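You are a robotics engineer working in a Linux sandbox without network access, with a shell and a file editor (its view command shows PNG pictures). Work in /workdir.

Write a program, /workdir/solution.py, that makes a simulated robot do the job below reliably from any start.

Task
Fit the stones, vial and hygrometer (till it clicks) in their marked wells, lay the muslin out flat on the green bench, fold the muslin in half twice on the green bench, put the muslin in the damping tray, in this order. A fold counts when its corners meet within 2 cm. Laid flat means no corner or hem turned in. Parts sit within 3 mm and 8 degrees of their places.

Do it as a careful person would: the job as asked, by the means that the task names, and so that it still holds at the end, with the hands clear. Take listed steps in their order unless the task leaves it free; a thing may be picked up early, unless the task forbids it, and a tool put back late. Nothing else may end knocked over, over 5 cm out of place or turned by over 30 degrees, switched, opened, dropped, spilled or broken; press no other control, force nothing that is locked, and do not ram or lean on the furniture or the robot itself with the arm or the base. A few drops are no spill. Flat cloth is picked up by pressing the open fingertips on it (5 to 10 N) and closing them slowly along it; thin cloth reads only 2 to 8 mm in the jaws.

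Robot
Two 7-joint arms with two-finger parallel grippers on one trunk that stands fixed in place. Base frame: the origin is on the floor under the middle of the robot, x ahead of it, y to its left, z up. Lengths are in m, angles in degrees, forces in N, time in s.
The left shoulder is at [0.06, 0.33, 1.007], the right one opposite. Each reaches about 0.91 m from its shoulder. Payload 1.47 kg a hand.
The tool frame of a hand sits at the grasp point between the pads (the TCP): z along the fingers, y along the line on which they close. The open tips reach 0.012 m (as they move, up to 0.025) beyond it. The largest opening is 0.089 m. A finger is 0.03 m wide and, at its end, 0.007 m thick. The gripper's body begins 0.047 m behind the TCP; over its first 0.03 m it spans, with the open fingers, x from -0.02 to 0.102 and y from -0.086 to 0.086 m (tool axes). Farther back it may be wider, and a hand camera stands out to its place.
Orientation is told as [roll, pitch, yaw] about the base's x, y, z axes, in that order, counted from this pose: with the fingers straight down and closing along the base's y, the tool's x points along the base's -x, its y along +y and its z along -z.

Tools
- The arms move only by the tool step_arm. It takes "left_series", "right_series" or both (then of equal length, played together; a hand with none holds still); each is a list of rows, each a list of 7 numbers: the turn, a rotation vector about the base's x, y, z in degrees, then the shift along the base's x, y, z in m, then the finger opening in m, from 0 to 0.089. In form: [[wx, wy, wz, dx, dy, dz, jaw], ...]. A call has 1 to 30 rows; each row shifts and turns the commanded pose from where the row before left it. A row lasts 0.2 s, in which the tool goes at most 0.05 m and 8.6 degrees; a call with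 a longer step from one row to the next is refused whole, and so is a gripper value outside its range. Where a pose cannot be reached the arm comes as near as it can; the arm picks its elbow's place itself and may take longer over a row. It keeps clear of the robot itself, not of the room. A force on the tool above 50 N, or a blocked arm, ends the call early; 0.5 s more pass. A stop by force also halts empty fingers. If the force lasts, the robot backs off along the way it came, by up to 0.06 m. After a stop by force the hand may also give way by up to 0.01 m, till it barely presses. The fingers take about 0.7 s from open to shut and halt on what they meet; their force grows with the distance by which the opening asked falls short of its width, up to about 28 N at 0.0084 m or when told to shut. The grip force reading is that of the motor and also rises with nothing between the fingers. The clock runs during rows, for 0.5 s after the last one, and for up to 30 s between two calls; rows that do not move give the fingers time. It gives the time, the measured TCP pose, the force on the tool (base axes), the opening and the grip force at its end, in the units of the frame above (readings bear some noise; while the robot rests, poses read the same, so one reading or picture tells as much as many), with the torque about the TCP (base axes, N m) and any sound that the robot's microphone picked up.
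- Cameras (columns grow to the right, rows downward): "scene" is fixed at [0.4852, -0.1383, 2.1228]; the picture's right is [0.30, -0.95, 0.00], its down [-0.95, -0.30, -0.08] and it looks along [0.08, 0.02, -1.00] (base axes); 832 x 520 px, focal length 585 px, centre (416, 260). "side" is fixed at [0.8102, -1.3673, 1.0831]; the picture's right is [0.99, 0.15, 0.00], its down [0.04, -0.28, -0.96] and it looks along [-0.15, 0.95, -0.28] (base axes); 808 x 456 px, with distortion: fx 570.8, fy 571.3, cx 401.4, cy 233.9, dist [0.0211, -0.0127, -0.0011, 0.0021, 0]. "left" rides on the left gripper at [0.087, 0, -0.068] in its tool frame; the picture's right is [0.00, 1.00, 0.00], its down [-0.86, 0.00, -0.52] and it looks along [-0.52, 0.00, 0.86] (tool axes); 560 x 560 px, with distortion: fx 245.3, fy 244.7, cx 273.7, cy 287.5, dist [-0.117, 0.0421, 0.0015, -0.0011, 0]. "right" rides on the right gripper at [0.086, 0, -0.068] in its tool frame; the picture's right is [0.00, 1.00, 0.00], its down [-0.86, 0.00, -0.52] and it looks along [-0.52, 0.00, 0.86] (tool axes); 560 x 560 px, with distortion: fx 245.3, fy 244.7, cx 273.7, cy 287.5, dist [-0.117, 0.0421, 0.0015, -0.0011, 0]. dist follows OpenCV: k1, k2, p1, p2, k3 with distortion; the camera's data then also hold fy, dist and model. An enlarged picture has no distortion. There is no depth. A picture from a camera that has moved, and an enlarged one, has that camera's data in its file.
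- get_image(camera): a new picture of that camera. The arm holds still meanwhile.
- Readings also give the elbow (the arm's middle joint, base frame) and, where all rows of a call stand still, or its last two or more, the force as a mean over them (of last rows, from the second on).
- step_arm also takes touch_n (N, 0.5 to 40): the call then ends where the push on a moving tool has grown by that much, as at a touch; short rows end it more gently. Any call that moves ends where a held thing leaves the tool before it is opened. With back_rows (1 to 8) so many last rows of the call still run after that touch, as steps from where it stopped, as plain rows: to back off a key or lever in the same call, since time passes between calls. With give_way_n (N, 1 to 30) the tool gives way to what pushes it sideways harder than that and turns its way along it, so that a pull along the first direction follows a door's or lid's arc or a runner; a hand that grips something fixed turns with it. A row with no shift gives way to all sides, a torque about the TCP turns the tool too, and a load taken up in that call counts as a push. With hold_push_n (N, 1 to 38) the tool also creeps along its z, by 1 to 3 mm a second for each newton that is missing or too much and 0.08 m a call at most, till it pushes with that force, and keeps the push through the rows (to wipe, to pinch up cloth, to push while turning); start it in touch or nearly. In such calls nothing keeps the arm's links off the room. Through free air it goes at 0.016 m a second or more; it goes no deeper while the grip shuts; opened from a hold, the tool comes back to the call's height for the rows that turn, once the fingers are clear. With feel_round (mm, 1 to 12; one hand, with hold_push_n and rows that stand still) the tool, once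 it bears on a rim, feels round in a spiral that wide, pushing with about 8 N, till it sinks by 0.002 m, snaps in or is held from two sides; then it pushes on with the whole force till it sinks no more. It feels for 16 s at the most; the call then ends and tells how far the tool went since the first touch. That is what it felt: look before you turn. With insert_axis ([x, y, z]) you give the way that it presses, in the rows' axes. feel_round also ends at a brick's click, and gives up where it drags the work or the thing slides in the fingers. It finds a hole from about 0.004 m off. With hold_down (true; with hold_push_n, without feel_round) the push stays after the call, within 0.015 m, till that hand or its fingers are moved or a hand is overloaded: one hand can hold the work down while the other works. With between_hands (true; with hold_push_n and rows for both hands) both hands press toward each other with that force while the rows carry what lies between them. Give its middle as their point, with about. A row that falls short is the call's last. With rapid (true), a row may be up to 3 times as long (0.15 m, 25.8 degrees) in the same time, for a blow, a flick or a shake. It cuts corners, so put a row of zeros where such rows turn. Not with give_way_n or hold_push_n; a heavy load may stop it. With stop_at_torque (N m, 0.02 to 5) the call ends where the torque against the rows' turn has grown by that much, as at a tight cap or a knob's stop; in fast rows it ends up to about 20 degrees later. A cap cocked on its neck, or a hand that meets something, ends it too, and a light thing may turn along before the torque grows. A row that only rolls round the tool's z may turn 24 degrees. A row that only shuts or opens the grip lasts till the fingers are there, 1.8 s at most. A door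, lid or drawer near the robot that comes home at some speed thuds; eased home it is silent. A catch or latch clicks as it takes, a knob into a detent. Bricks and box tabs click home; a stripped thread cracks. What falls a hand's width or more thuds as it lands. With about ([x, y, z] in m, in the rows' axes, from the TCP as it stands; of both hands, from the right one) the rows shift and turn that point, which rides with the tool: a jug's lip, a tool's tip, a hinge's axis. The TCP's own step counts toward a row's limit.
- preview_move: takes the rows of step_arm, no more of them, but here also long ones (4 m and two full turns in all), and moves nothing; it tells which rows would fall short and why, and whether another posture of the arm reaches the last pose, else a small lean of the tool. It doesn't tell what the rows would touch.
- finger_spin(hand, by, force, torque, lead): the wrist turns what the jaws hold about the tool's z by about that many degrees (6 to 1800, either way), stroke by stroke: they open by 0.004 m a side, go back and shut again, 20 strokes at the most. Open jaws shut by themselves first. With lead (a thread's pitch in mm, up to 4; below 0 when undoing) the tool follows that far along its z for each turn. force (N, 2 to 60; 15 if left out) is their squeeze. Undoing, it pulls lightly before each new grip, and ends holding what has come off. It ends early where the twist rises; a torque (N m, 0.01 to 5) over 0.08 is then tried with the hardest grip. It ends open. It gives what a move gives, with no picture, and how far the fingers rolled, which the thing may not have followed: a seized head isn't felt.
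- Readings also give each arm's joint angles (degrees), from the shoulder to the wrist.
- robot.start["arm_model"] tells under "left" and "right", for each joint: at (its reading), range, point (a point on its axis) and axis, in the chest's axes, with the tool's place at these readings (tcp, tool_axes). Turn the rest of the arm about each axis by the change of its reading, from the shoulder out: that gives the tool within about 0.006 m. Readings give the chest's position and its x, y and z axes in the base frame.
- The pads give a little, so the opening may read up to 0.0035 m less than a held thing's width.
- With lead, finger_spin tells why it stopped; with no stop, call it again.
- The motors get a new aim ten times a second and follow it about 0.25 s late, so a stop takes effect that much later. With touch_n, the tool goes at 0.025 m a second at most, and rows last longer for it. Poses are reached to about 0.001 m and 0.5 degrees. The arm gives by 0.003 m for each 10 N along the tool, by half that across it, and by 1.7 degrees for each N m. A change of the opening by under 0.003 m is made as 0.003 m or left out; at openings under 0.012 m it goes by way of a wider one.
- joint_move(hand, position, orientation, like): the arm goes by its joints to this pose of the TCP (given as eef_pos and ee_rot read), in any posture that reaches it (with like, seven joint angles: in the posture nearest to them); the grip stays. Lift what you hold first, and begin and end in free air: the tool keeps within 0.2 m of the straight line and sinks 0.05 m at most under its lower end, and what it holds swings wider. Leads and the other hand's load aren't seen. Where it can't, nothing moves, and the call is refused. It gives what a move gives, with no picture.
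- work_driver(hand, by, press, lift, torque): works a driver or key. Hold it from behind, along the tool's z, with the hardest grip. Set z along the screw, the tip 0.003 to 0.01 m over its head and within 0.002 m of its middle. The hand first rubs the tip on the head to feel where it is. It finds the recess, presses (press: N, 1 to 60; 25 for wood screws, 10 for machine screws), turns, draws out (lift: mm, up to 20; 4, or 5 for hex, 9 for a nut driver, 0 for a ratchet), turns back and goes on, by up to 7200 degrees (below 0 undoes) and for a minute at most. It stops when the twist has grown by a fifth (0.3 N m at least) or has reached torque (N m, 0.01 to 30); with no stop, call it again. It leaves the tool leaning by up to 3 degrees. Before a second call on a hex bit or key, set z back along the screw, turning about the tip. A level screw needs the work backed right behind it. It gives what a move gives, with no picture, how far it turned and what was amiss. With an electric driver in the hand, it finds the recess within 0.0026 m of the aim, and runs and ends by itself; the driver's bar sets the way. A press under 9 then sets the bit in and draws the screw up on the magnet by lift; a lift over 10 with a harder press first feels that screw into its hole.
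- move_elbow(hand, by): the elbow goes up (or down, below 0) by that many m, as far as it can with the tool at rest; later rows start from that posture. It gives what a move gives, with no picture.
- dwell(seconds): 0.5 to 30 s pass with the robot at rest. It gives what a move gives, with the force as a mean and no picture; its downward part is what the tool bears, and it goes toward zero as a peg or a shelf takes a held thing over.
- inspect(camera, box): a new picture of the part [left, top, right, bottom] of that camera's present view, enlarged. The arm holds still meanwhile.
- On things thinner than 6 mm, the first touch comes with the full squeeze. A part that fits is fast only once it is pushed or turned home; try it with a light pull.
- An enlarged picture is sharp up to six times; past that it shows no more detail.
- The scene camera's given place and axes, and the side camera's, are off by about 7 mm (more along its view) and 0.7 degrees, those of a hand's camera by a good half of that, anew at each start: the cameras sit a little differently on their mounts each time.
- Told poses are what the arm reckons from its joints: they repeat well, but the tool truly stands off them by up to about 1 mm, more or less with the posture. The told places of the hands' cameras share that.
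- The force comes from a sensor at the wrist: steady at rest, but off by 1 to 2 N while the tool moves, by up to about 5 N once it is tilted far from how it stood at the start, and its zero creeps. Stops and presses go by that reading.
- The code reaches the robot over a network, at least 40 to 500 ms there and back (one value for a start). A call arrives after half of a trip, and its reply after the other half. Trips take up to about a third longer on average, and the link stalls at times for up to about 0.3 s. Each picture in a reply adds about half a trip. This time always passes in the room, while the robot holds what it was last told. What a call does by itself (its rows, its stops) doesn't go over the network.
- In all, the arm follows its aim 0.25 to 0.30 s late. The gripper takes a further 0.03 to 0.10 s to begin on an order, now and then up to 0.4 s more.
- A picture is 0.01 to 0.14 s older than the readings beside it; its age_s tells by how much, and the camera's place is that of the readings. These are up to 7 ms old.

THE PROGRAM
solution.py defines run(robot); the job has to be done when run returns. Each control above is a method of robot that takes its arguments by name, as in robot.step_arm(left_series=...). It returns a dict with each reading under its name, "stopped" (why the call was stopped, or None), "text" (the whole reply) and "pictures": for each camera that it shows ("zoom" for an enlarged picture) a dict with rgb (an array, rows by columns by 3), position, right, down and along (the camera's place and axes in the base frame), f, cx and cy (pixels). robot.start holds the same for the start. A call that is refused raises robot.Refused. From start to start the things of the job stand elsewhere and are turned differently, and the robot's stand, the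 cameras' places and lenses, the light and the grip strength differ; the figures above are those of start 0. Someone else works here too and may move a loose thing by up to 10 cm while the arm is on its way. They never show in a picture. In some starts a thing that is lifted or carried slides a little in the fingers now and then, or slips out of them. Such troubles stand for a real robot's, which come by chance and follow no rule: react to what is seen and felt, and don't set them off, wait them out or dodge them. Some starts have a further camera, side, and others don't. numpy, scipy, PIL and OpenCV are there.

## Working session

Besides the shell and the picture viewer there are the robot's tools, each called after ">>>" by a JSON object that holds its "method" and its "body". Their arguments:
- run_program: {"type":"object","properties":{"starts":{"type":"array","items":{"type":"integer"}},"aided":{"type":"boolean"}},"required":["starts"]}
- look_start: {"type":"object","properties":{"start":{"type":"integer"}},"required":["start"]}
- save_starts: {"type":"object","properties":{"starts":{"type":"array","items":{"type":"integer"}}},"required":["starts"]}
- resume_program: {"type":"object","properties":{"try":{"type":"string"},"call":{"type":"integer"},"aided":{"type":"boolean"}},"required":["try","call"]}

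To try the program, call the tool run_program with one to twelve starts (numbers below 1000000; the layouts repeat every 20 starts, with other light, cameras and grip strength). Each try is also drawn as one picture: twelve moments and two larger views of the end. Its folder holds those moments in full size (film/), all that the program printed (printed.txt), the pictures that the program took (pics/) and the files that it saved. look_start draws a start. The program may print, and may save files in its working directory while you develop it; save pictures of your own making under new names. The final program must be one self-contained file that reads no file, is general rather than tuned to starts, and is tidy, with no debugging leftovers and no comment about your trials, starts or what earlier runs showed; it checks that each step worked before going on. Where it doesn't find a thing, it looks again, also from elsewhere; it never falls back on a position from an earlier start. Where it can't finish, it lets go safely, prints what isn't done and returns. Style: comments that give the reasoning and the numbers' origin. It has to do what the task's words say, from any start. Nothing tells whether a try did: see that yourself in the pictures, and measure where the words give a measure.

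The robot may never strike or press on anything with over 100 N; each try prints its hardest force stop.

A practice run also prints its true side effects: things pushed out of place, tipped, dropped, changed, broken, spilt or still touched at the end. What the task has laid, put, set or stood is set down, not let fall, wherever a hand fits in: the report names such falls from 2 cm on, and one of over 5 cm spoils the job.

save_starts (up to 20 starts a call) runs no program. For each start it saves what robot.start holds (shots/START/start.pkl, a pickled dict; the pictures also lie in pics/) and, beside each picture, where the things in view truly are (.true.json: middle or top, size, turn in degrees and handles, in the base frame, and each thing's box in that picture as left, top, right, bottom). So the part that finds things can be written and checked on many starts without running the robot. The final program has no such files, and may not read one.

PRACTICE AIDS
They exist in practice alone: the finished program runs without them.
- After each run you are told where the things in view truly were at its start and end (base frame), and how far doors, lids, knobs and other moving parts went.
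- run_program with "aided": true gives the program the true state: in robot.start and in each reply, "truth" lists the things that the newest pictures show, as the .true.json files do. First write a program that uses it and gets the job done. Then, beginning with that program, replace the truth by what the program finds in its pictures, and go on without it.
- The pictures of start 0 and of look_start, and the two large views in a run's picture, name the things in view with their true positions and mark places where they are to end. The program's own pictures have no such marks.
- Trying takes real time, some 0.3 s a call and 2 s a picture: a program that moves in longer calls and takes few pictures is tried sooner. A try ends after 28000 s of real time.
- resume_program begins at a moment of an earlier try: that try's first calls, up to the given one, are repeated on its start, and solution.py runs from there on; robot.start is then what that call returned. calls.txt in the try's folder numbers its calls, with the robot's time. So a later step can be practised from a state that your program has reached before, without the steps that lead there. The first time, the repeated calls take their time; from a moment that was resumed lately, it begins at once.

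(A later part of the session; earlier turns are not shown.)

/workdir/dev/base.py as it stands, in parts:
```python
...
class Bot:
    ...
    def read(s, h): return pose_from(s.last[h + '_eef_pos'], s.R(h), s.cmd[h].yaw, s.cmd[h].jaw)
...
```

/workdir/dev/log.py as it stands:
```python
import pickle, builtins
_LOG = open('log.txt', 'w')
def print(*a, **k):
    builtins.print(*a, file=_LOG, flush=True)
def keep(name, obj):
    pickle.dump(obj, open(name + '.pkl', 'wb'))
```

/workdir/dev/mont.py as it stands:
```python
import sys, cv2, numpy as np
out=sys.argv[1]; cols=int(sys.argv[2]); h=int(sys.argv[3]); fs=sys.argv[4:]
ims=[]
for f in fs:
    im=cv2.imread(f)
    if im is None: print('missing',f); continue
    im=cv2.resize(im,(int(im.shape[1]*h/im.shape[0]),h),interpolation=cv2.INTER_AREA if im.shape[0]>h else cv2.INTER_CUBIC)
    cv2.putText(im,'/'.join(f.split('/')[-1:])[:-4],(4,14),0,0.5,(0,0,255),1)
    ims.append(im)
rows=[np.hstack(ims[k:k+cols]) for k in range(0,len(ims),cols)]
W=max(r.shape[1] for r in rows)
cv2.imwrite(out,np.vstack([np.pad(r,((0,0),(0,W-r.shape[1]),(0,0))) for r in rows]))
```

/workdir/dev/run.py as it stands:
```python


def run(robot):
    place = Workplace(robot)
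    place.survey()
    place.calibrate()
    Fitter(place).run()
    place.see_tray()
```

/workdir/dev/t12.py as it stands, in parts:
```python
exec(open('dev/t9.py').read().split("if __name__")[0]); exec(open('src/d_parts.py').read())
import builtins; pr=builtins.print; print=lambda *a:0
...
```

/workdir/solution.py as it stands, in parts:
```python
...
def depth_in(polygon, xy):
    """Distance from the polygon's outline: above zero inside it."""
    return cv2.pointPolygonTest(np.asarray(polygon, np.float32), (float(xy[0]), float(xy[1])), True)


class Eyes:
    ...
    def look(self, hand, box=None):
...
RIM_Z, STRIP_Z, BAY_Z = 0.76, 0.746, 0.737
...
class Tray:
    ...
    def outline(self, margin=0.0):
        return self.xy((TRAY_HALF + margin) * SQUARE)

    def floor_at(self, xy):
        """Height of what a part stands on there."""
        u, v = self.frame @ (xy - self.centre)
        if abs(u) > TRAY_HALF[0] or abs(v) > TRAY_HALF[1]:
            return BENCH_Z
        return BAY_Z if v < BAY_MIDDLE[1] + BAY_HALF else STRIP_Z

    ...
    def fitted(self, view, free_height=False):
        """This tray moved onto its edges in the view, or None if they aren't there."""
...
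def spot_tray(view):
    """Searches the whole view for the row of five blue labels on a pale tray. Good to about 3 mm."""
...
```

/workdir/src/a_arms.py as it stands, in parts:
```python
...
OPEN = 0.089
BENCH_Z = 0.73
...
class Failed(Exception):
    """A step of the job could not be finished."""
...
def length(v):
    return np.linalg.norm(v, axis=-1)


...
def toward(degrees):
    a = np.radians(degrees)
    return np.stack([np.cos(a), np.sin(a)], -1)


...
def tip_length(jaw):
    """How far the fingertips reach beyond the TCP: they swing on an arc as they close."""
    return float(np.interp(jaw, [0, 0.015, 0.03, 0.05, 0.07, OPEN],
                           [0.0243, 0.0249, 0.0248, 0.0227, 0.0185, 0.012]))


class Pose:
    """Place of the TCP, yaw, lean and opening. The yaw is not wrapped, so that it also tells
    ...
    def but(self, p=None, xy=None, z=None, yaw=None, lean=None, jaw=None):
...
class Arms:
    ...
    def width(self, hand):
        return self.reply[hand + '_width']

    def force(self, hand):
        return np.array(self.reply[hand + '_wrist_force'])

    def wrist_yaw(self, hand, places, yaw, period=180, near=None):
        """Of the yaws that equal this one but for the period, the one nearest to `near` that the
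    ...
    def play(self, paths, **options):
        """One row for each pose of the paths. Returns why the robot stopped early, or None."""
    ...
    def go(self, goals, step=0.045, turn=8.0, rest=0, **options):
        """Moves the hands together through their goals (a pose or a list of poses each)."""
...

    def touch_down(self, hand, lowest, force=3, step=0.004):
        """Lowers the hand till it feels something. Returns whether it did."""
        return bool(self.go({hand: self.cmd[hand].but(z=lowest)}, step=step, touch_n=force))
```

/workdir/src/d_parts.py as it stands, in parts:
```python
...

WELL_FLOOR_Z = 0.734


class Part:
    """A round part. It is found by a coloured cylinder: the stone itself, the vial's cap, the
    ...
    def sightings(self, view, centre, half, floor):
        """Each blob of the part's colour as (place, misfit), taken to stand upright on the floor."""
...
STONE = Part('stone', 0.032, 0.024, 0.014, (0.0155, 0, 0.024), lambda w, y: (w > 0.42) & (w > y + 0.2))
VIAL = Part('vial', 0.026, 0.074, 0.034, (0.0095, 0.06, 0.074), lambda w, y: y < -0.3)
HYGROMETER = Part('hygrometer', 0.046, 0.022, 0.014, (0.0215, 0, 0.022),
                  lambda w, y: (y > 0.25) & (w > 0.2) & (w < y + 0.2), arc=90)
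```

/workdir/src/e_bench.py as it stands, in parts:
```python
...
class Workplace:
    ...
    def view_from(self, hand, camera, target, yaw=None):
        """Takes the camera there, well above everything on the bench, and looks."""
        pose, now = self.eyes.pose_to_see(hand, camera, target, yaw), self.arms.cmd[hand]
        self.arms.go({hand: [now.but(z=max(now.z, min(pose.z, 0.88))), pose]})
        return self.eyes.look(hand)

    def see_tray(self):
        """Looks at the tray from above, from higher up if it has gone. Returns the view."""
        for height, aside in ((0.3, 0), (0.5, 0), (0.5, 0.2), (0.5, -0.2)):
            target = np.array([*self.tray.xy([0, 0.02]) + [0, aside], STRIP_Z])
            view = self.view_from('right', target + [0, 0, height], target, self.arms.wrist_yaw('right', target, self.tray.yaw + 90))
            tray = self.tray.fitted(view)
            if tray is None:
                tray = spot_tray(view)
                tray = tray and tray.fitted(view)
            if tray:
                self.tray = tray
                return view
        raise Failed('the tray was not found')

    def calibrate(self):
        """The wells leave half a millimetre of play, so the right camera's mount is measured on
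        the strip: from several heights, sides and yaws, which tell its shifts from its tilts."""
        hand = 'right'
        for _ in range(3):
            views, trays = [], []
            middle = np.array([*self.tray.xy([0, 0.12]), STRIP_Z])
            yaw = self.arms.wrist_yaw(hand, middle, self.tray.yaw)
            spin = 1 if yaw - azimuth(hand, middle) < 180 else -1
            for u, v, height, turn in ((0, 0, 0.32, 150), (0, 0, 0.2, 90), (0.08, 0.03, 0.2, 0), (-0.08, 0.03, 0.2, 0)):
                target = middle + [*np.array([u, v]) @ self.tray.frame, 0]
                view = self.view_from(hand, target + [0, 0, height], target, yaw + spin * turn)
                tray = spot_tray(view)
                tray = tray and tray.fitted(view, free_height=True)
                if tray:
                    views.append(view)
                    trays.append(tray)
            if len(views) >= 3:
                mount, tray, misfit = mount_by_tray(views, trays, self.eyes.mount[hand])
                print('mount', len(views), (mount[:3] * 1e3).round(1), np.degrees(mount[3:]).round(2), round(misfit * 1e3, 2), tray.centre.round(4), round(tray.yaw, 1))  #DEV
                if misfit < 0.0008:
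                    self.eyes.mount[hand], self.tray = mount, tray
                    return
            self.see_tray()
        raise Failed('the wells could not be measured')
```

>>> {"method": "run_program", "body": {"starts": [1,3,9,12], "aided": true}}

```text
start 1: the program ran to its end; ended at 164 s after 116 calls; force stops 0; side effects: none; picture: runs/009_start1/film.png
truly, at the start (base frame, m): damping tray middle [0.417, -0.452, 0.745], turned -1.0 degrees; clay stone middle [0.361, -0.561, 0.749], turned 179.0 degrees; clay stone middle [0.362, -0.493, 0.749], turned 179.0 degrees; clay stone middle [0.363, -0.425, 0.749], turned 179.0 degrees; water vial middle [0.472, -0.453, 0.774], turned 179.0 degrees; hygrometer middle [0.471, -0.553, 0.748], turned -1.0 degrees; muslin middle [0.603, 0.324, 0.752], its own corners [[0.617, 0.384, 0.731], [0.698, 0.328, 0.743], [0.575, 0.279, 0.753], [0.521, 0.374, 0.731]], 16% lying open; green bench top [0.58, -0.18, 0.73], turned -90.0 degrees; damper top [0.417, -0.495, 0.737], turned -1.0 degrees
truly, at the end (base frame, m): damping tray middle [0.417, -0.452, 0.745], turned -1.0 degrees; clay stone middle [0.411, -0.322, 0.749], turned 179.0 degrees; clay stone middle [0.367, -0.321, 0.749], turned 179.0 degrees; clay stone middle [0.323, -0.319, 0.749], turned -179.0 degrees; water vial middle [0.454, -0.321, 0.774], turned 180.0 degrees; hygrometer middle [0.471, -0.553, 0.748], turned -1.0 degrees; muslin middle [0.603, 0.324, 0.752], its own corners [[0.617, 0.384, 0.731], [0.698, 0.328, 0.743], [0.575, 0.279, 0.753], [0.521, 0.374, 0.731]], 16% lying open; green bench top [0.58, -0.18, 0.73], turned -90.0 degrees; damper top [0.417, -0.495, 0.737], turned -1.0 degrees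; filter flannel middle [0.675, -0.653, 0.75], its own corners [[0.663, -0.658, 0.731], [0.598, -0.74, 0.74], [0.628, -0.741, 0.771], [0.798, -0.591, 0.731]], 26% lying open

start 3: the program ran to its end; ended at 178 s after 113 calls; force stops 0; side effects: none; picture: runs/009_start3/film.png
truly, at the start (base frame, m): damping tray middle [0.383, -0.423, 0.745], turned -22.0 degrees; clay stone middle [0.292, -0.505, 0.749], turned 158.0 degrees; clay stone middle [0.317, -0.442, 0.749], turned 158.0 degrees; clay stone middle [0.342, -0.379, 0.749], turned 158.0 degrees; water vial middle [0.435, -0.443, 0.774], turned 158.0 degrees; hygrometer middle [0.398, -0.536, 0.748], turned -22.0 degrees; muslin middle [0.52, 0.327, 0.753], its own corners [[0.535, 0.359, 0.737], [0.61, 0.338, 0.753], [0.448, 0.284, 0.757], [0.379, 0.327, 0.733]], 15% lying open; green bench top [0.58, -0.18, 0.73], turned -90.0 degrees; damper top [0.368, -0.463, 0.737], turned -22.0 degrees
truly, at the end (base frame, m): damping tray middle [0.383, -0.423, 0.745], turned -22.0 degrees; clay stone middle [0.424, -0.299, 0.749], turned 151.0 degrees; clay stone middle [0.383, -0.282, 0.749], turned 158.0 degrees; clay stone middle [0.343, -0.266, 0.749], turned 158.0 degrees; water vial middle [0.464, -0.315, 0.774], turned 158.0 degrees; hygrometer middle [0.398, -0.536, 0.748], turned -22.0 degrees; muslin middle [0.52, 0.327, 0.753], its own corners [[0.535, 0.359, 0.737], [0.61, 0.338, 0.753], [0.448, 0.284, 0.757], [0.379, 0.327, 0.733]], 15% lying open; green bench top [0.58, -0.18, 0.73], turned -90.0 degrees; damper top [0.368, -0.463, 0.737], turned -22.0 degrees

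start 9: the program ran to its end; ended at 164 s after 119 calls; force stops 0; side effects: none; picture: runs/009_start9/film.png
truly, at the start (base frame, m): damping tray middle [0.467, -0.307, 0.745], turned 57.0 degrees; clay stone middle [0.531, -0.412, 0.749], turned -123.0 degrees; clay stone middle [0.473, -0.375, 0.749], turned -123.0 degrees; clay stone middle [0.416, -0.339, 0.749], turned -123.0 degrees; water vial middle [0.497, -0.26, 0.774], turned -123.0 degrees; hygrometer middle [0.581, -0.314, 0.748], turned 57.0 degrees; muslin middle [0.578, 0.359, 0.75], its own corners [[0.61, 0.372, 0.731], [0.69, 0.347, 0.747], [0.519, 0.392, 0.748], [0.473, 0.418, 0.731]], 20% lying open; green bench top [0.63, -0.13, 0.73], turned -90.0 degrees; damper top [0.504, -0.33, 0.737], turned 57.0 degrees
truly, at the end (base frame, m): damping tray middle [0.464, -0.308, 0.745], turned 58.0 degrees; clay stone middle [0.349, -0.246, 0.749], turned -122.0 degrees; clay stone middle [0.326, -0.283, 0.749], turned -121.0 degrees; clay stone middle [0.303, -0.32, 0.749], turned -122.0 degrees; water vial middle [0.372, -0.21, 0.774], turned -122.0 degrees; hygrometer middle [0.578, -0.315, 0.748], turned 58.0 degrees; muslin middle [0.578, 0.359, 0.75], its own corners [[0.61, 0.372, 0.731], [0.69, 0.347, 0.747], [0.519, 0.392, 0.748], [0.473, 0.418, 0.731]], 20% lying open; green bench top [0.63, -0.13, 0.73], turned -90.0 degrees; damper top [0.501, -0.331, 0.737], turned 58.0 degrees; filter flannel middle [0.725, -0.603, 0.75], its own corners [[0.713, -0.608, 0.731], [0.648, -0.69, 0.74], [0.678, -0.691, 0.771], [0.847, -0.541, 0.731]], 26% lying open

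start 12: the program ran to its end; ended at 155 s after 118 calls; force stops 0; side effects: none; picture: runs/009_start12/film.png
truly, at the start (base frame, m): damping tray middle [0.431, -0.475, 0.745], turned -1.0 degrees; clay stone middle [0.374, -0.583, 0.749], turned 179.0 degrees; clay stone middle [0.375, -0.515, 0.749], turned 179.0 degrees; clay stone middle [0.377, -0.447, 0.749], turned 179.0 degrees; water vial middle [0.486, -0.476, 0.774], turned 179.0 degrees; hygrometer middle [0.484, -0.576, 0.748], turned -1.0 degrees; muslin middle [0.507, 0.242, 0.751], its own corners [[0.534, 0.263, 0.731], [0.602, 0.261, 0.751], [0.459, 0.203, 0.755], [0.366, 0.22, 0.732]], 18% lying open; green bench top [0.58, -0.18, 0.73], turned -90.0 degrees; damper top [0.43, -0.518, 0.737], turned -1.0 degrees; filter flannel middle [0.675, -0.653, 0.75], its own corners [[0.663, -0.658, 0.731], [0.598, -0.74, 0.74], [0.628, -0.741, 0.771], [0.797, -0.591, 0.731]], 26% lying open
truly, at the end (base frame, m): damping tray middle [0.431, -0.475, 0.745], turned -1.0 degrees; clay stone middle [0.426, -0.344, 0.749], turned 178.0 degrees; clay stone middle [0.382, -0.343, 0.749], turned 179.0 degrees; clay stone middle [0.338, -0.341, 0.749], turned 179.0 degrees; water vial middle [0.469, -0.345, 0.774], turned 178.0 degrees; hygrometer middle [0.484, -0.576, 0.748], turned -1.0 degrees; muslin middle [0.507, 0.242, 0.751], its own corners [[0.534, 0.263, 0.731], [0.602, 0.261, 0.751], [0.459, 0.203, 0.755], [0.366, 0.22, 0.732]], 18% lying open; green bench top [0.58, -0.18, 0.73], turned -90.0 degrees; damper top [0.43, -0.518, 0.737], turned -1.0 degrees; filter flannel middle [0.675, -0.653, 0.75], its own corners [[0.663, -0.658, 0.731], [0.598, -0.74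, 0.74], [0.628, -0.741, 0.771], [0.797, -0.591, 0.731]], 26% lying open
```

```bash
cd /workdir; cat runs/009_start9/log.txt | cut -c1-330; echo; grep -E "mount|touch|felt|top|near|seen hy|STOP|off" runs/009_start{1,3,12}/log.txt | cut -d: -f2- | cut -c1-110; python3 dev/mont.py v/a.png 1 330 runs/009_start{1,3,9,12}/bench.png
```

```text
fingers left [-0.1  0.5  4.8] 0.26
fingers right [ 5.4  2.4 -4.6] 0.23
   spot 1.03
   spot 1.13
   fit 270 1.0 0.17
   spot 0.98
   fit 270 1.0 0.07
   spot 1.11
   fit 262 0.98 0.15
   spot 0.87
   fit 210 1.0 0.1
mount 4 [ 4.4  2.2 -5.9] [-0.25 -0.02  0.3 ] 0.31 [ 0.4688 -0.3061] 57.3
   fit 268 0.97 0.23
   seen stone [-0.0549 -0.1104] 0.3 -0.7
   seen stone [-0.0549 -0.0423] 0.2 -0.6
   seen stone [-0.0549  0.0258] 0.4 -0.5
   near [(array([-0.2, -1. ]), np.float64(0.4), np.float64(-0.6)), (array([ 47.9, -36.7]), np.float64(8.2), np.float64(-5.9))]
gripped t 38.9 [ 0.4178 -0.3377  0.7765] w 0.0318 F [-0.2  0.1  0. ] [[0.416, -0.339, 0.749], 0, -123.0, [0.737, 0.761]]
over t 41.6 [ 0.3071 -0.3152  0.8074] w 0.0318 F [ 0.2 -0.4 -0.7] [[0.416, -0.339, 0.749], 0, -123.0, [0.737, 0.761]]
   fit 177 0.83 0.23
   well moved [ 0.7 -0.6]
touch 0.7474 t 44.1 [ 0.3084 -0.315   0.786 ] w 0.0318 F [-0.4 -0.1  0.4] [[0.306, -0.317, 0.78], 0, -123.0, [0.768, 0.792]]
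   STOP stopped in row 5 (right hand): it sank and bears again, or is held from two sides; the commanded pose is now the measured one
time: 49.5
left_eef_pos: [0.5083, 0.3292, 1.1961]
left_ee_rot: [0.2, 12.0, -179.8]
left_wrist_force: [-0.2, 0.0, 0.0]
left_mean force: [-0.36, -0.11, -0.02]
left_moment: [0.0, -0.02, 0.01]
left_width: 0.0889
left_grasp_force: 0.0
left_joint angles: [20.5, -12.4, -17.0, 95.0, -4.2, 84.9, 3.6]
left_elbow: [0.0521, 0.3491, 1.3038]
right_eef_pos: [0.3063, -0.3156, 0.7763]
right_ee_rot: [0.3, 0.1, 57.6
felt 0.7377 t 49.5 [ 0.3063 -0.3156  0.7763] w 0.0318 F [ 0.1  0.4 -0.2] [[0.306, -0.317, 0.78], 0, -123.0, [0.768, 0.792]]
top 0.7612 t 55.6 [ 0.307  -0.3159  0.7855] w 0.0 F [-0.1 -0.1  0. ] [[0.306, -0.317, 0.78], 0, -123.0, [0.768, 0.792]]
   fit 255 0.99 0.24
   seen stone [-0.0549 -0.1101] 0.3 -0.7
   seen stone [-0.0972  0.1319] 2.8 -2.3
   seen stone [-0.0549 -0.0422] 0.3 -0.5
   near [(array([-0.6,  1.4]), np.float64(0.3), np.float64(-0.6)), (array([ 48.5, -35.3]), np.float64(7.2), np.float64(-5.5))]
gripped t 69.7 [ 0.4755 -0.3747  0.7758] w 0.0318 F [-0.1 -0.3 -0.1] [[0.473, -0.375, 0.749], 0, -123.0, [0.737, 0.761]]
over t 72.7 [ 0.3317 -0.2799  0.8077] w 0.0318 F [-0.1 -0.4 -0.1] [[0.305, -0.317, 0.749], 0, -123.0, [0.737, 0.761]]
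   fit 178 0.98 0.1
   well moved [-0.8 -0.2]
touch 0.7470 t 75.2 [ 0.3308 -0.2796  0.7856] w 0.0318 F [-0.4  0.3  0.4] [[0.33, -0.282, 0.781], 0, -123.0, [0.769, 0.793]]
   STOP stopped in row 5 (right hand): it sank and bears again, or is held from two sides; the commanded pose is now the measured one
time: 85.2
left_eef_pos: [0.5082, 0.3292, 1.1961]
left_ee_rot: [0.2, 12.0, -179.8]
left_wrist_force: [-0.3, -0.2, 0.1]
left_mean force: [-0.38, -0.11, -0.07]
left_moment: [0.02, -0.03, 0.0]
left_width: 0.0889
left_grasp_force: 0.1
left_joint angles: [20.5, -12.4, -17.0, 95.0, -4.2, 84.9, 3.6]
left_elbow: [0.0521, 0.3491, 1.3038]
right_eef_pos: [0.33, -0.2774, 0.7758]
right_ee_rot: [-0.3, -0.5, -12
felt 0.7372 t 85.2 [ 0.33   -0.2774  0.7758] w 0.0318 F [-1.1  0.6  0.2] [[0.33, -0.282, 0.781], 0, -123.0, [0.769, 0.793]]
top 0.7612 t 91.1 [ 0.3309 -0.2776  0.7855] w 0.0 F [-0.2 -0.3  0.2] [[0.33, -0.282, 0.781], 0, -123.0, [0.769, 0.793]]
   fit 244 0.99 0.16
   seen stone [-0.0548 -0.11  ] 0.4 -1.0
   seen stone [-0.0969  0.1314] 2.4 -2.1
   seen stone [-0.0522  0.1312] 1.8 -1.7
   near [(array([0.5, 0.7]), np.float64(0.3), np.float64(-0.6))]
gripped t 105.4 [ 0.5305 -0.411   0.776 ] w 0.0318 F [ 0.1 -0.3  0.4] [[0.529, -0.412, 0.749], 0, -123.0, [0.737, 0.761]]
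over t 109.0 [ 0.3539 -0.2421  0.808 ] w 0.0318 F [-0.2 -0.4 -0.6] [[0.329, -0.279, 0.749], 0, -122.0, [0.737, 0.761]]
   fit 181 0.95 0.11
   well moved [-0.8 -0.3]
touch 0.7462 t 111.6 [ 0.3526 -0.2418  0.7848] w 0.0318 F [-1.6  1.5 -0.7] [[0.353, -0.243, 0.781], 0, -123.0, [0.769, 0.793]]
   STOP stopped in row 5 (right hand): it sank and bears again, or is held from two sides; the commanded pose is now the measured one
time: 121.0
left_eef_pos: [0.5082, 0.3292, 1.1962]
left_ee_rot: [0.2, 12.0, -179.8]
left_wrist_force: [-0.3, -0.3, 0.2]
left_mean force: [-0.41, -0.3, -0.09]
left_moment: [0.04, -0.03, 0.02]
left_width: 0.0889
left_grasp_force: 0.1
left_joint angles: [20.4, -12.4, -16.9, 95.0, -4.2, 84.9, 3.6]
left_elbow: [0.0521, 0.3491, 1.3038]
right_eef_pos: [0.3494, -0.2449, 0.7761]
right_ee_rot: [0.5, 0.7, -1
felt 0.7375 t 121.0 [ 0.3494 -0.2449  0.7761] w 0.0318 F [-0.1 -0.3  1.4] [[0.353, -0.243, 0.781], 0, -123.0, [0.769, 0.793]]
top 0.7613 t 126.9 [ 0.35   -0.2452  0.7856] w 0.0 F [-0.4 -0.4  1. ] [[0.353, -0.243, 0.781], 0, -123.0, [0.769, 0.793]]
   fit 230 0.99 0.15
   seen vial [ 0.0544 -0.0003] 0.4 0.0
   seen vial [0.0722 0.0829] 4.7 1.9
   near [(array([-0.1,  1.6]), np.float64(0.2), np.float64(-0.1)), (array([-48.4,  44.1]), np.float64(7.4), np.float64(-6.8))]
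gripped t 142.1 [ 0.4947 -0.2587  0.7954] w 0.0259 F [-0.4 -0.3  0.1] [[0.494, -0.262, 0.774], 0, -122.0, [0.737, 0.811]]
over t 145.1 [ 0.3733 -0.2075  0.827 ] w 0.0259 F [ 0.1 -0.3 -0.6] [[0.494, -0.262, 0.774], 0, -122.0, [0.737, 0.811]]
   fit 119 0.95 0.13
   well moved [-0.9 -0.4]
touch 0.7366 t 148.7 [ 0.3733 -0.2075  0.7954] w 0.0259 F [0.3 0.1 0.5] [[0.372, -0.21, 0.806], 0, -122.0, [0.769, 0.843]]
top 0.8112 t 155.1 [ 0.3728 -0.2078  0.8355] w 0.0 F [-0.1 -0.3 -0.2] [[0.372, -0.21, 0.806], 0, -122.0, [0.769, 0.843]]
   fit 214 0.95 0.16
   fit 216 0.97 0.15
   fit 216 0.96 0.18
   fit 216 0.97 0.19

mount 4 [ 6.9 -1.7 -3.8] [0.31 0.14 0.16] 0.26 [ 0.4199 -0.4521] -0.4
   near [(array([0.8, 0.2]), np.float64(0.3), np.float64(-0.6))]
touch 0.7474 t 55.0 [ 0.3262 -0.3187  0.786 ] w 0.032 F [-0.1  0.2  0.4] [[0.321, -0.32, 0.781], 0, 179.0, [0.
   STOP stopped in row 5 (right hand): it sank and bears again, or is held from two sides; the commanded pose 
felt 0.7382 t 61.0 [ 0.3279 -0.3189  0.7768] w 0.032 F [-0.4  0.1  1.4] [[0.321, -0.32, 0.781], 0, 179.0, [0.7
top 0.7613 t 67.2 [ 0.3282 -0.3191  0.7856] w 0.0 F [-0.1  0.2  0.6] [[0.321, -0.32, 0.781], 0, 179.0, [0.769,
   near [(array([ 1. , -0.4]), np.float64(0.3), np.float64(-0.6))]
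touch 0.7374 t 89.0 [ 0.3694 -0.3213  0.776 ] w 0.032 F [-0.2  0.3  0.3] [[0.365, -0.322, 0.78], 0, 179.0, [0.
top 0.7615 t 95.4 [ 0.3693 -0.3216  0.7858] w 0.0 F [0.  0.1 0.7] [[0.365, -0.322, 0.78], 0, 179.0, [0.768, 0.
   near [(array([ 0. , -1.4]), np.float64(0.4), np.float64(-0.6))]
touch 0.7375 t 118.5 [ 0.4142 -0.322   0.7761] w 0.032 F [-0.3  0.6  1. ] [[0.409, -0.322, 0.781], 0, 179.0, [
top 0.7614 t 124.8 [ 0.4141 -0.3225  0.7857] w 0.0 F [-0.5  0.1  0.9] [[0.409, -0.322, 0.781], 0, 179.0, [0.76
   near [(array([ 1.9, -0.4]), np.float64(0.1), np.float64(-0.2))]
touch 0.7369 t 147.5 [ 0.4565 -0.3211  0.7957] w 0.026 F [0.2 0.4 0.7] [[0.452, -0.322, 0.805], 0, 179.0, [0.7
top 0.8113 t 154.3 [ 0.4562 -0.3212  0.8356] w 0.0 F [-0.3  0.2  0.6] [[0.452, -0.322, 0.805], 0, 179.0, [0.76
mount 4 [ 5.  -2.4 -5.3] [-0.16 -0.25 -0.09] 0.18 [ 0.3835 -0.4238] 338.3
   near [(array([ 0.6, -0.3]), np.float64(0.3), np.float64(-0.4))]
touch 0.7367 t 57.1 [ 0.3436 -0.2671  0.7753] w 0.0319 F [0.3 0.6 0.5] [[0.342, -0.267, 0.781], 0, 158.0, [0.7
top 0.7612 t 64.6 [ 0.3435 -0.2671  0.7855] w 0.0 F [0.3 0.  0.2] [[0.342, -0.267, 0.781], 0, 158.0, [0.769, 0
   near [(array([ 0.5, -0.3]), np.float64(0.2), np.float64(-0.3))]
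touch 0.7372 t 89.9 [ 0.3827 -0.2826  0.7758] w 0.0319 F [0.8 0.6 0.5] [[0.383, -0.283, 0.781], 0, 158.0, [0.7
top 0.7609 t 97.2 [ 0.3825 -0.2831  0.7852] w 0.0 F [0.2 0.1 0.3] [[0.383, -0.283, 0.781], 0, 158.0, [0.769, 0
   near [(array([ 0.5, -0.5]), np.float64(0.3), np.float64(-0.3))]
touch 0.7373 t 125.1 [ 0.4256 -0.2991  0.7759] w 0.0315 F [0.4 0.  0.5] [[0.424, -0.3, 0.781], 0, 151.0, [0.76
top 0.7610 t 132.6 [ 0.4255 -0.2993  0.7853] w 0.0 F [0.3 0.  0.3] [[0.424, -0.3, 0.781], 0, 151.0, [0.769, 0.
   near [(array([ 1.7, -0.7]), np.float64(0.1), np.float64(-0.0))]
touch 0.7370 t 159.1 [ 0.4657 -0.3155  0.7958] w 0.026 F [ 1.  -0.2  1.2] [[0.463, -0.315, 0.805], 0, 158.0, [
top 0.8111 t 166.8 [ 0.4654 -0.3157  0.8354] w 0.0 F [ 0.2 -0.1  0.3] [[0.463, -0.315, 0.805], 0, 158.0, [0.76
mount 4 [ 7.  -2.4 -7.1] [-0.27 -0.35 -0.01] 0.28 [ 0.4306 -0.4754] -1.2
   near [(array([1.9, 0. ]), np.float64(0.4), np.float64(-0.7))]
touch 0.7377 t 51.6 [ 0.338  -0.3403  0.7763] w 0.032 F [-0.1 -0.3  0.2] [[0.336, -0.34, 0.781], 0, 179.0, [0.
top 0.7608 t 57.6 [ 0.3384 -0.3398  0.7851] w 0.0 F [-0.5 -0.2  0.1] [[0.336, -0.34, 0.781], 0, 179.0, [0.769,
   near [(array([1. , 0.1]), np.float64(0.4), np.float64(-0.7))]
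touch 0.7370 t 78.4 [ 0.3808 -0.3428  0.7756] w 0.032 F [0.2 0.9 0.5] [[0.381, -0.343, 0.781], 0, 179.0, [0.76
top 0.7609 t 84.5 [ 0.3803 -0.3436  0.7852] w 0.0 F [ 0.1 -0.1  0.5] [[0.381, -0.343, 0.781], 0, 179.0, [0.769
   near [(array([0.9, 0.5]), np.float64(0.4), np.float64(-0.7))]
touch 0.7468 t 104.6 [ 0.425  -0.3457  0.7854] w 0.032 F [ 0.1  0.2 -0.2] [[0.424, -0.345, 0.781], 0, 178.0, [
   STOP stopped in row 5 (right hand): it sank and bears again, or is held from two sides; the commanded pose 
felt 0.7372 t 109.1 [ 0.426  -0.3436  0.7758] w 0.032 F [ 1.2 -0.2  0.6] [[0.424, -0.345, 0.781], 0, 178.0, [0
top 0.7608 t 115.0 [ 0.4265 -0.3436  0.7851] w 0.0 F [ 0.2 -0.2  0.6] [[0.424, -0.345, 0.781], 0, 178.0, [0.76
   near [(array([2.4, 0.3]), np.float64(0.1), np.float64(-0.2))]
touch 0.7459 t 135.7 [ 0.4694 -0.3464  0.8047] w 0.0258 F [-0.3  0.1  0.4] [[0.467, -0.346, 0.806], 0, 179.0, 
   STOP stopped in row 5 (right hand): it sank and bears again, or is held from two sides; the commanded pose 
felt 0.7360 t 139.8 [ 0.4699 -0.3449  0.7948] w 0.0258 F [1.  0.2 1.1] [[0.467, -0.346, 0.806], 0, 179.0, [0.7
top 0.8109 t 146.2 [ 0.4704 -0.3446  0.8352] w 0.0 F [0.2 0.2 0.3] [[0.467, -0.346, 0.806], 0, 179.0, [0.769, 
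```

View /workdir/v/a.png

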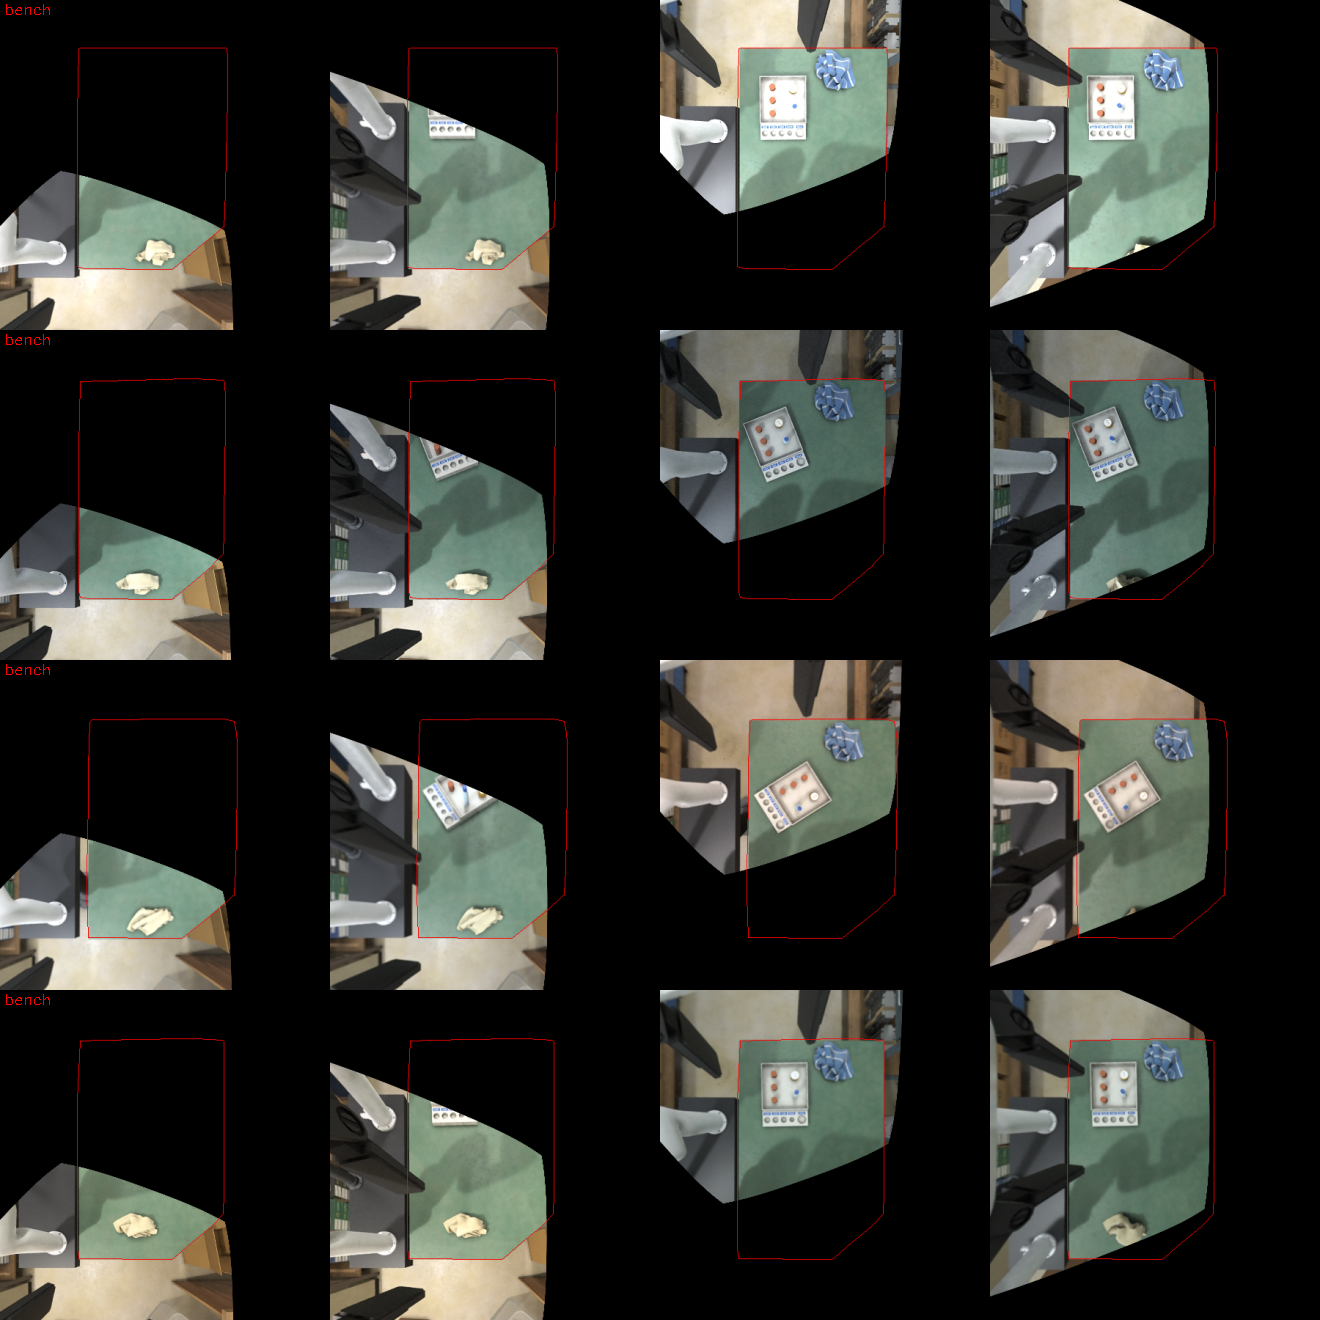

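```bash
cd /workdir; grep -E "gripped|over" runs/009_start3/log.txt | cut -c1-170; python3 - <<'E'
s=open('src/a_arms.py').read()
s=s.replace('''    def touch_down(''','''    def settle(self, hand, pose):
        """Goes to the pose and takes out the millimetre or so by which the arm misses it."""
        self.go({hand: pose}, step=0.02)
        for _ in range(2):
            miss = pose.xy - self.pose(hand).xy
            if length(miss) > 0.0003:
                self.go({hand: self.cmd[hand].but(xy=self.cmd[hand].xy + miss)})

    def touch_down(''')
open('src/a_arms.py','w').write(s)
s=open('src/d_parts.py').read()
s=s.replace("WELL_FLOOR_Z = 0.734\n\n\n","")
open('src/d_parts.py','w').write(s)
s=open('src/e_bench.py').read()
i=s.index("    def see_tray"); j=s.index("    def calibrate")
s=s[:i]+'''    def track_tray(self, view):
        """Updates the tray's place from the view. Returns whether it shows the tray."""
        tray = self.tray.fitted(view)
        if tray is None:
            tray = spot_tray(view)
            tray = tray and tray.fitted(view)
        self.tray = tray or self.tray
        return tray is not None

    def tray_views(self):
        """Views of the tray and what lies round it, from one side after another."""
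        for u, v, height in ((0, 0.08, 0.3), (0, -0.12, 0.32), (0.1, 0.1, 0.48), (-0.1, -0.1, 0.48)):
            target = np.array([*self.tray.xy([u, v]), STRIP_Z])
            yaw = self.arms.wrist_yaw('right', target, self.tray.yaw)
            view = self.view_from('right', target + [0, 0, height], target, yaw)
            if self.track_tray(view):
                yield view

    def see_tray(self):
        view = next(self.tray_views(), None)
        if view is None:
            raise Failed('the tray was not found')
        return view

'''+s[j:]
open('src/e_bench.py','w').write(s)
E
cat > src/f_fit.py <<'E'


class Fitter:
    """Puts the parts in their wells with the right hand. The fingers close across the row of
    wells, where no neighbour is in their way. A well's floor is level with the bay's."""

    def __init__(self, place):
        self.place, self.arms, self.eyes = place, place.arms, place.eyes

    def move(self, goals, **options):
        return self.arms.go({'right': goals}, **options)

    def tell(self, tag, part):  #DEV
        self.eyes.look('right'); T = self.eyes.truth or []  #DEV
        p = self.arms.pose('right'); T = [t for t in T if part.name in t['name']]  #DEV
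        t = min(T, key=lambda t: length(np.array(t['centre'][:2]) - p.xy)) if T else {}  #DEV
        print(tag, 't', self.arms.reply['time'], p.p, 'w', self.arms.width('right'), 'F', self.arms.force('right'), [t.get(k) for k in ('centre', 'tilt', 'yaw')])  #DEV

    def holds(self, part):
        return self.arms.width('right') > part.diameter - 0.008

    def find(self, part, well):
        """Where the next such part stands. One in or by this well comes first; earlier wells are done."""
        for view in self.place.tray_views():
            tray, found = self.place.tray, []
            for floor in (BAY_Z, BENCH_Z):
                for xy, misfit, bias in part.sightings(view, tray.centre, 0.3, floor):
                    on_bench = tray.floor_at(xy) == BENCH_Z
                    if floor == BAY_Z: print('   seen', part.name, np.round(tray.frame @ (xy - tray.centre), 4), round(misfit * 1e3, 1), round(bias * 1e3, 1))  #DEV
                    done = any(length(xy - tray.well(k)) < 0.012 for k in range(well))
                    in_reach = depth_in(self.place.bench, xy) > 0 and depth_in(tray.outline(), xy) > -0.13
                    if misfit < 0.003 and on_bench == (floor == BENCH_Z) and in_reach and not done:
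                        found.append(xy)
            if found:
                return min(found, key=lambda xy: length(xy - tray.well(well)))
        raise Failed(f'no upright {part.name} was found')

    def pick(self, part, xy, well):
        """Grips the part. Returns where its foot is from the TCP, or None if it isn't there any more."""
        arms, tray = self.arms, self.place.tray
        floor, jaw = tray.floor_at(xy), part.diameter + 0.018
        yaw = arms.wrist_yaw('right', [xy, tray.well(well)], tray.yaw)
        hover = Pose([*xy, floor + part.height + 0.015 + tip_length(jaw)], yaw, jaw=OPEN)
        self.move([hover.but(z=0.88), hover.but(z=max(hover.z, 0.82))])
        seen = part.sightings(self.eyes.look('right'), xy, 0.05, floor)
        print('   near', [(((s[0] - xy) * 1e3).round(1).tolist(), round(float(s[1]) * 1e3, 1), round(float(s[2]) * 1e3, 1)) for s in seen])  #DEV
        seen = [s[0] for s in seen if s[1] < 0.003 and length(s[0] - xy) < 0.015]
        if not seen:
            return None
        arms.settle('right', hover.but(xy=seen[0], jaw=jaw))
        grip = arms.cmd['right'].but(z=floor + part.grip + tip_length(part.diameter))
        if self.move(grip, step=0.005, touch_n=4):
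            return None
        self.move(grip.but(jaw=part.diameter + 0.004))
        self.move(grip.but(jaw=part.diameter - 0.012), rest=1)
        self.tell('gripped', part)  #DEV
        # The jaws have centred the part between them; along the pads it stays where it was seen.
        held, along = arms.pose('right'), toward(yaw)
        return np.array([*along * ((seen[0] - held.xy) @ along), floor - held.z]) if self.holds(part) else None

    def insert(self, part, well, foot):
        """Carries the part low over the rim and lowers it into the well. Returns whether it sank in."""
        arms, place = self.arms, self.place
        over = arms.cmd['right'].but(z=RIM_Z + 0.009 - foot[2])
        self.move(over, step=0.02)
        for _ in range(3):
            target = place.tray.well(well)
            if self.holds(part):
                self.move(over.but(xy=target - foot[:2]), step=0.03)
            self.tell('over', part)  #DEV
            if not self.holds(part):
                print('LOST', part.name)  #DEV
                return False
            place.track_tray(self.eyes.look('right'))
            print('   well moved', ((place.tray.well(well) - target) * 1e3).round(1))  #DEV
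            if length(place.tray.well(well) - target) < 0.005:
                break
        arms.settle('right', over.but(xy=place.tray.well(well) - foot[:2], z=STRIP_Z + 0.005 - foot[2]))
        arms.touch_down('right', BAY_Z - 0.004 - foot[2], force=4, step=0.002)
        self.tell('touch %.4f' % (arms.pose('right').z + foot[2]), part)  #DEV
        if arms.pose('right').z + foot[2] > STRIP_Z - 0.004 and self.holds(part):
            arms.play({'right': [arms.cmd['right']] * 5}, hold_push_n=8, feel_round=3)
            self.tell('felt %.4f' % (arms.pose('right').z + foot[2]), part)  #DEV
        return arms.pose('right').z + foot[2] < STRIP_Z - 0.002

    def let_go(self, part):
        pose = self.arms.pose('right').but(jaw=part.diameter + 0.014)
        self.move(pose, rest=2)
        self.move(pose.but(z=max(pose.z, STRIP_Z + part.height + 0.035)), step=0.02)

    def press_home(self, part, well):
        """Presses on the part with the shut fingertips; their height tells whether it is seated."""
        arms = self.arms
        seated = BAY_Z + part.height + tip_length(0)
        pose = arms.cmd['right'].but(xy=self.place.tray.well(well), z=seated + 0.02, jaw=0)
        self.move([pose.but(z=max(pose.z, arms.cmd['right'].z)), pose], rest=2)
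        arms.touch_down('right', seated - 0.006, force=4, step=0.002)
        self.tell('top %.4f' % (arms.pose('right').z - seated), part)  #DEV
        if part is HYGROMETER:
            for push in (10, 20, 30, 38):
                arms.heard = ''
                arms.play({'right': [arms.cmd['right']] * 6}, hold_push_n=push)
                self.tell('push %d %.4f %s' % (push, arms.pose('right').z - seated, 'click' in arms.heard), part)  #DEV
                if 'click' in arms.heard:
                    print(arms.reply['text'][-300:], list(arms.reply))  #DEV
                    break
            self.move(pose)
            arms.touch_down('right', seated - 0.006, force=4, step=0.002)
            self.tell('top %.4f' % (arms.pose('right').z - seated), part)  #DEV
        home = abs(arms.pose('right').z - seated) < 0.002
        self.move(pose)
        return home

    def fit(self, part, well):
        for _ in range(6):
            xy = self.find(part, well)
            if length(xy - self.place.tray.well(well)) < 0.003 and self.press_home(part, well):
                return
            foot = self.pick(part, xy, well)
            sunk = foot is not None and self.insert(part, well, foot)
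            self.let_go(part)
            if sunk and self.press_home(part, well):
                return
            print('RETRY', part.name)  #DEV
        raise Failed(f'the {part.name} would not go into its well')

    def run(self):
        for well, part in enumerate((STONE, STONE, STONE, VIAL, HYGROMETER)):
            self.fit(part, well)
E
cat dev/log.py src/[a-f]_*.py dev/run.py > solution.py; python3 -c "import ast;ast.parse(open('solution.py').read())"
```

```text
gripped t 49.0 [ 0.3427 -0.3803  0.7752] w 0.0319 F [0.  0.2 0.5] [[0.342, -0.379, 0.749], 0, 158.0, [0.737, 0.761]]
over t 52.5 [ 0.3434 -0.267   0.8071] w 0.0319 F [ 0.2  0.  -0.1] [[0.342, -0.379, 0.749], 0, 158.0, [0.737, 0.761]]
gripped t 81.2 [ 0.3163 -0.4432  0.7757] w 0.0319 F [0.2 0.1 0.6] [[0.317, -0.442, 0.749], 0, 158.0, [0.737, 0.761]]
over t 85.1 [ 0.3826 -0.2827  0.8073] w 0.0319 F [0.1 0.2 0. ] [[0.343, -0.266, 0.749], 0, 158.0, [0.737, 0.761]]
gripped t 114.2 [ 0.2926 -0.506   0.776 ] w 0.0319 F [ 0.  -0.1  0.5] [[0.292, -0.505, 0.749], 0, 158.0, [0.737, 0.761]]
over t 119.5 [ 0.4253 -0.3006  0.8075] w 0.0315 F [ 0.3 -0.1 -0.1] [[0.383, -0.282, 0.749], 0, 158.0, [0.737, 0.761]]
gripped t 150.5 [ 0.4364 -0.4455  0.7957] w 0.026 F [ 0.5 -0.1  0.5] [[0.435, -0.443, 0.774], 0, 158.0, [0.737, 0.811]]
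over t 154.3 [ 0.4652 -0.3155  0.8271] w 0.026 F [ 0.3 -0.2  0. ] [[0.435, -0.443, 0.774], 0, 158.0, [0.737, 0.811]]
```

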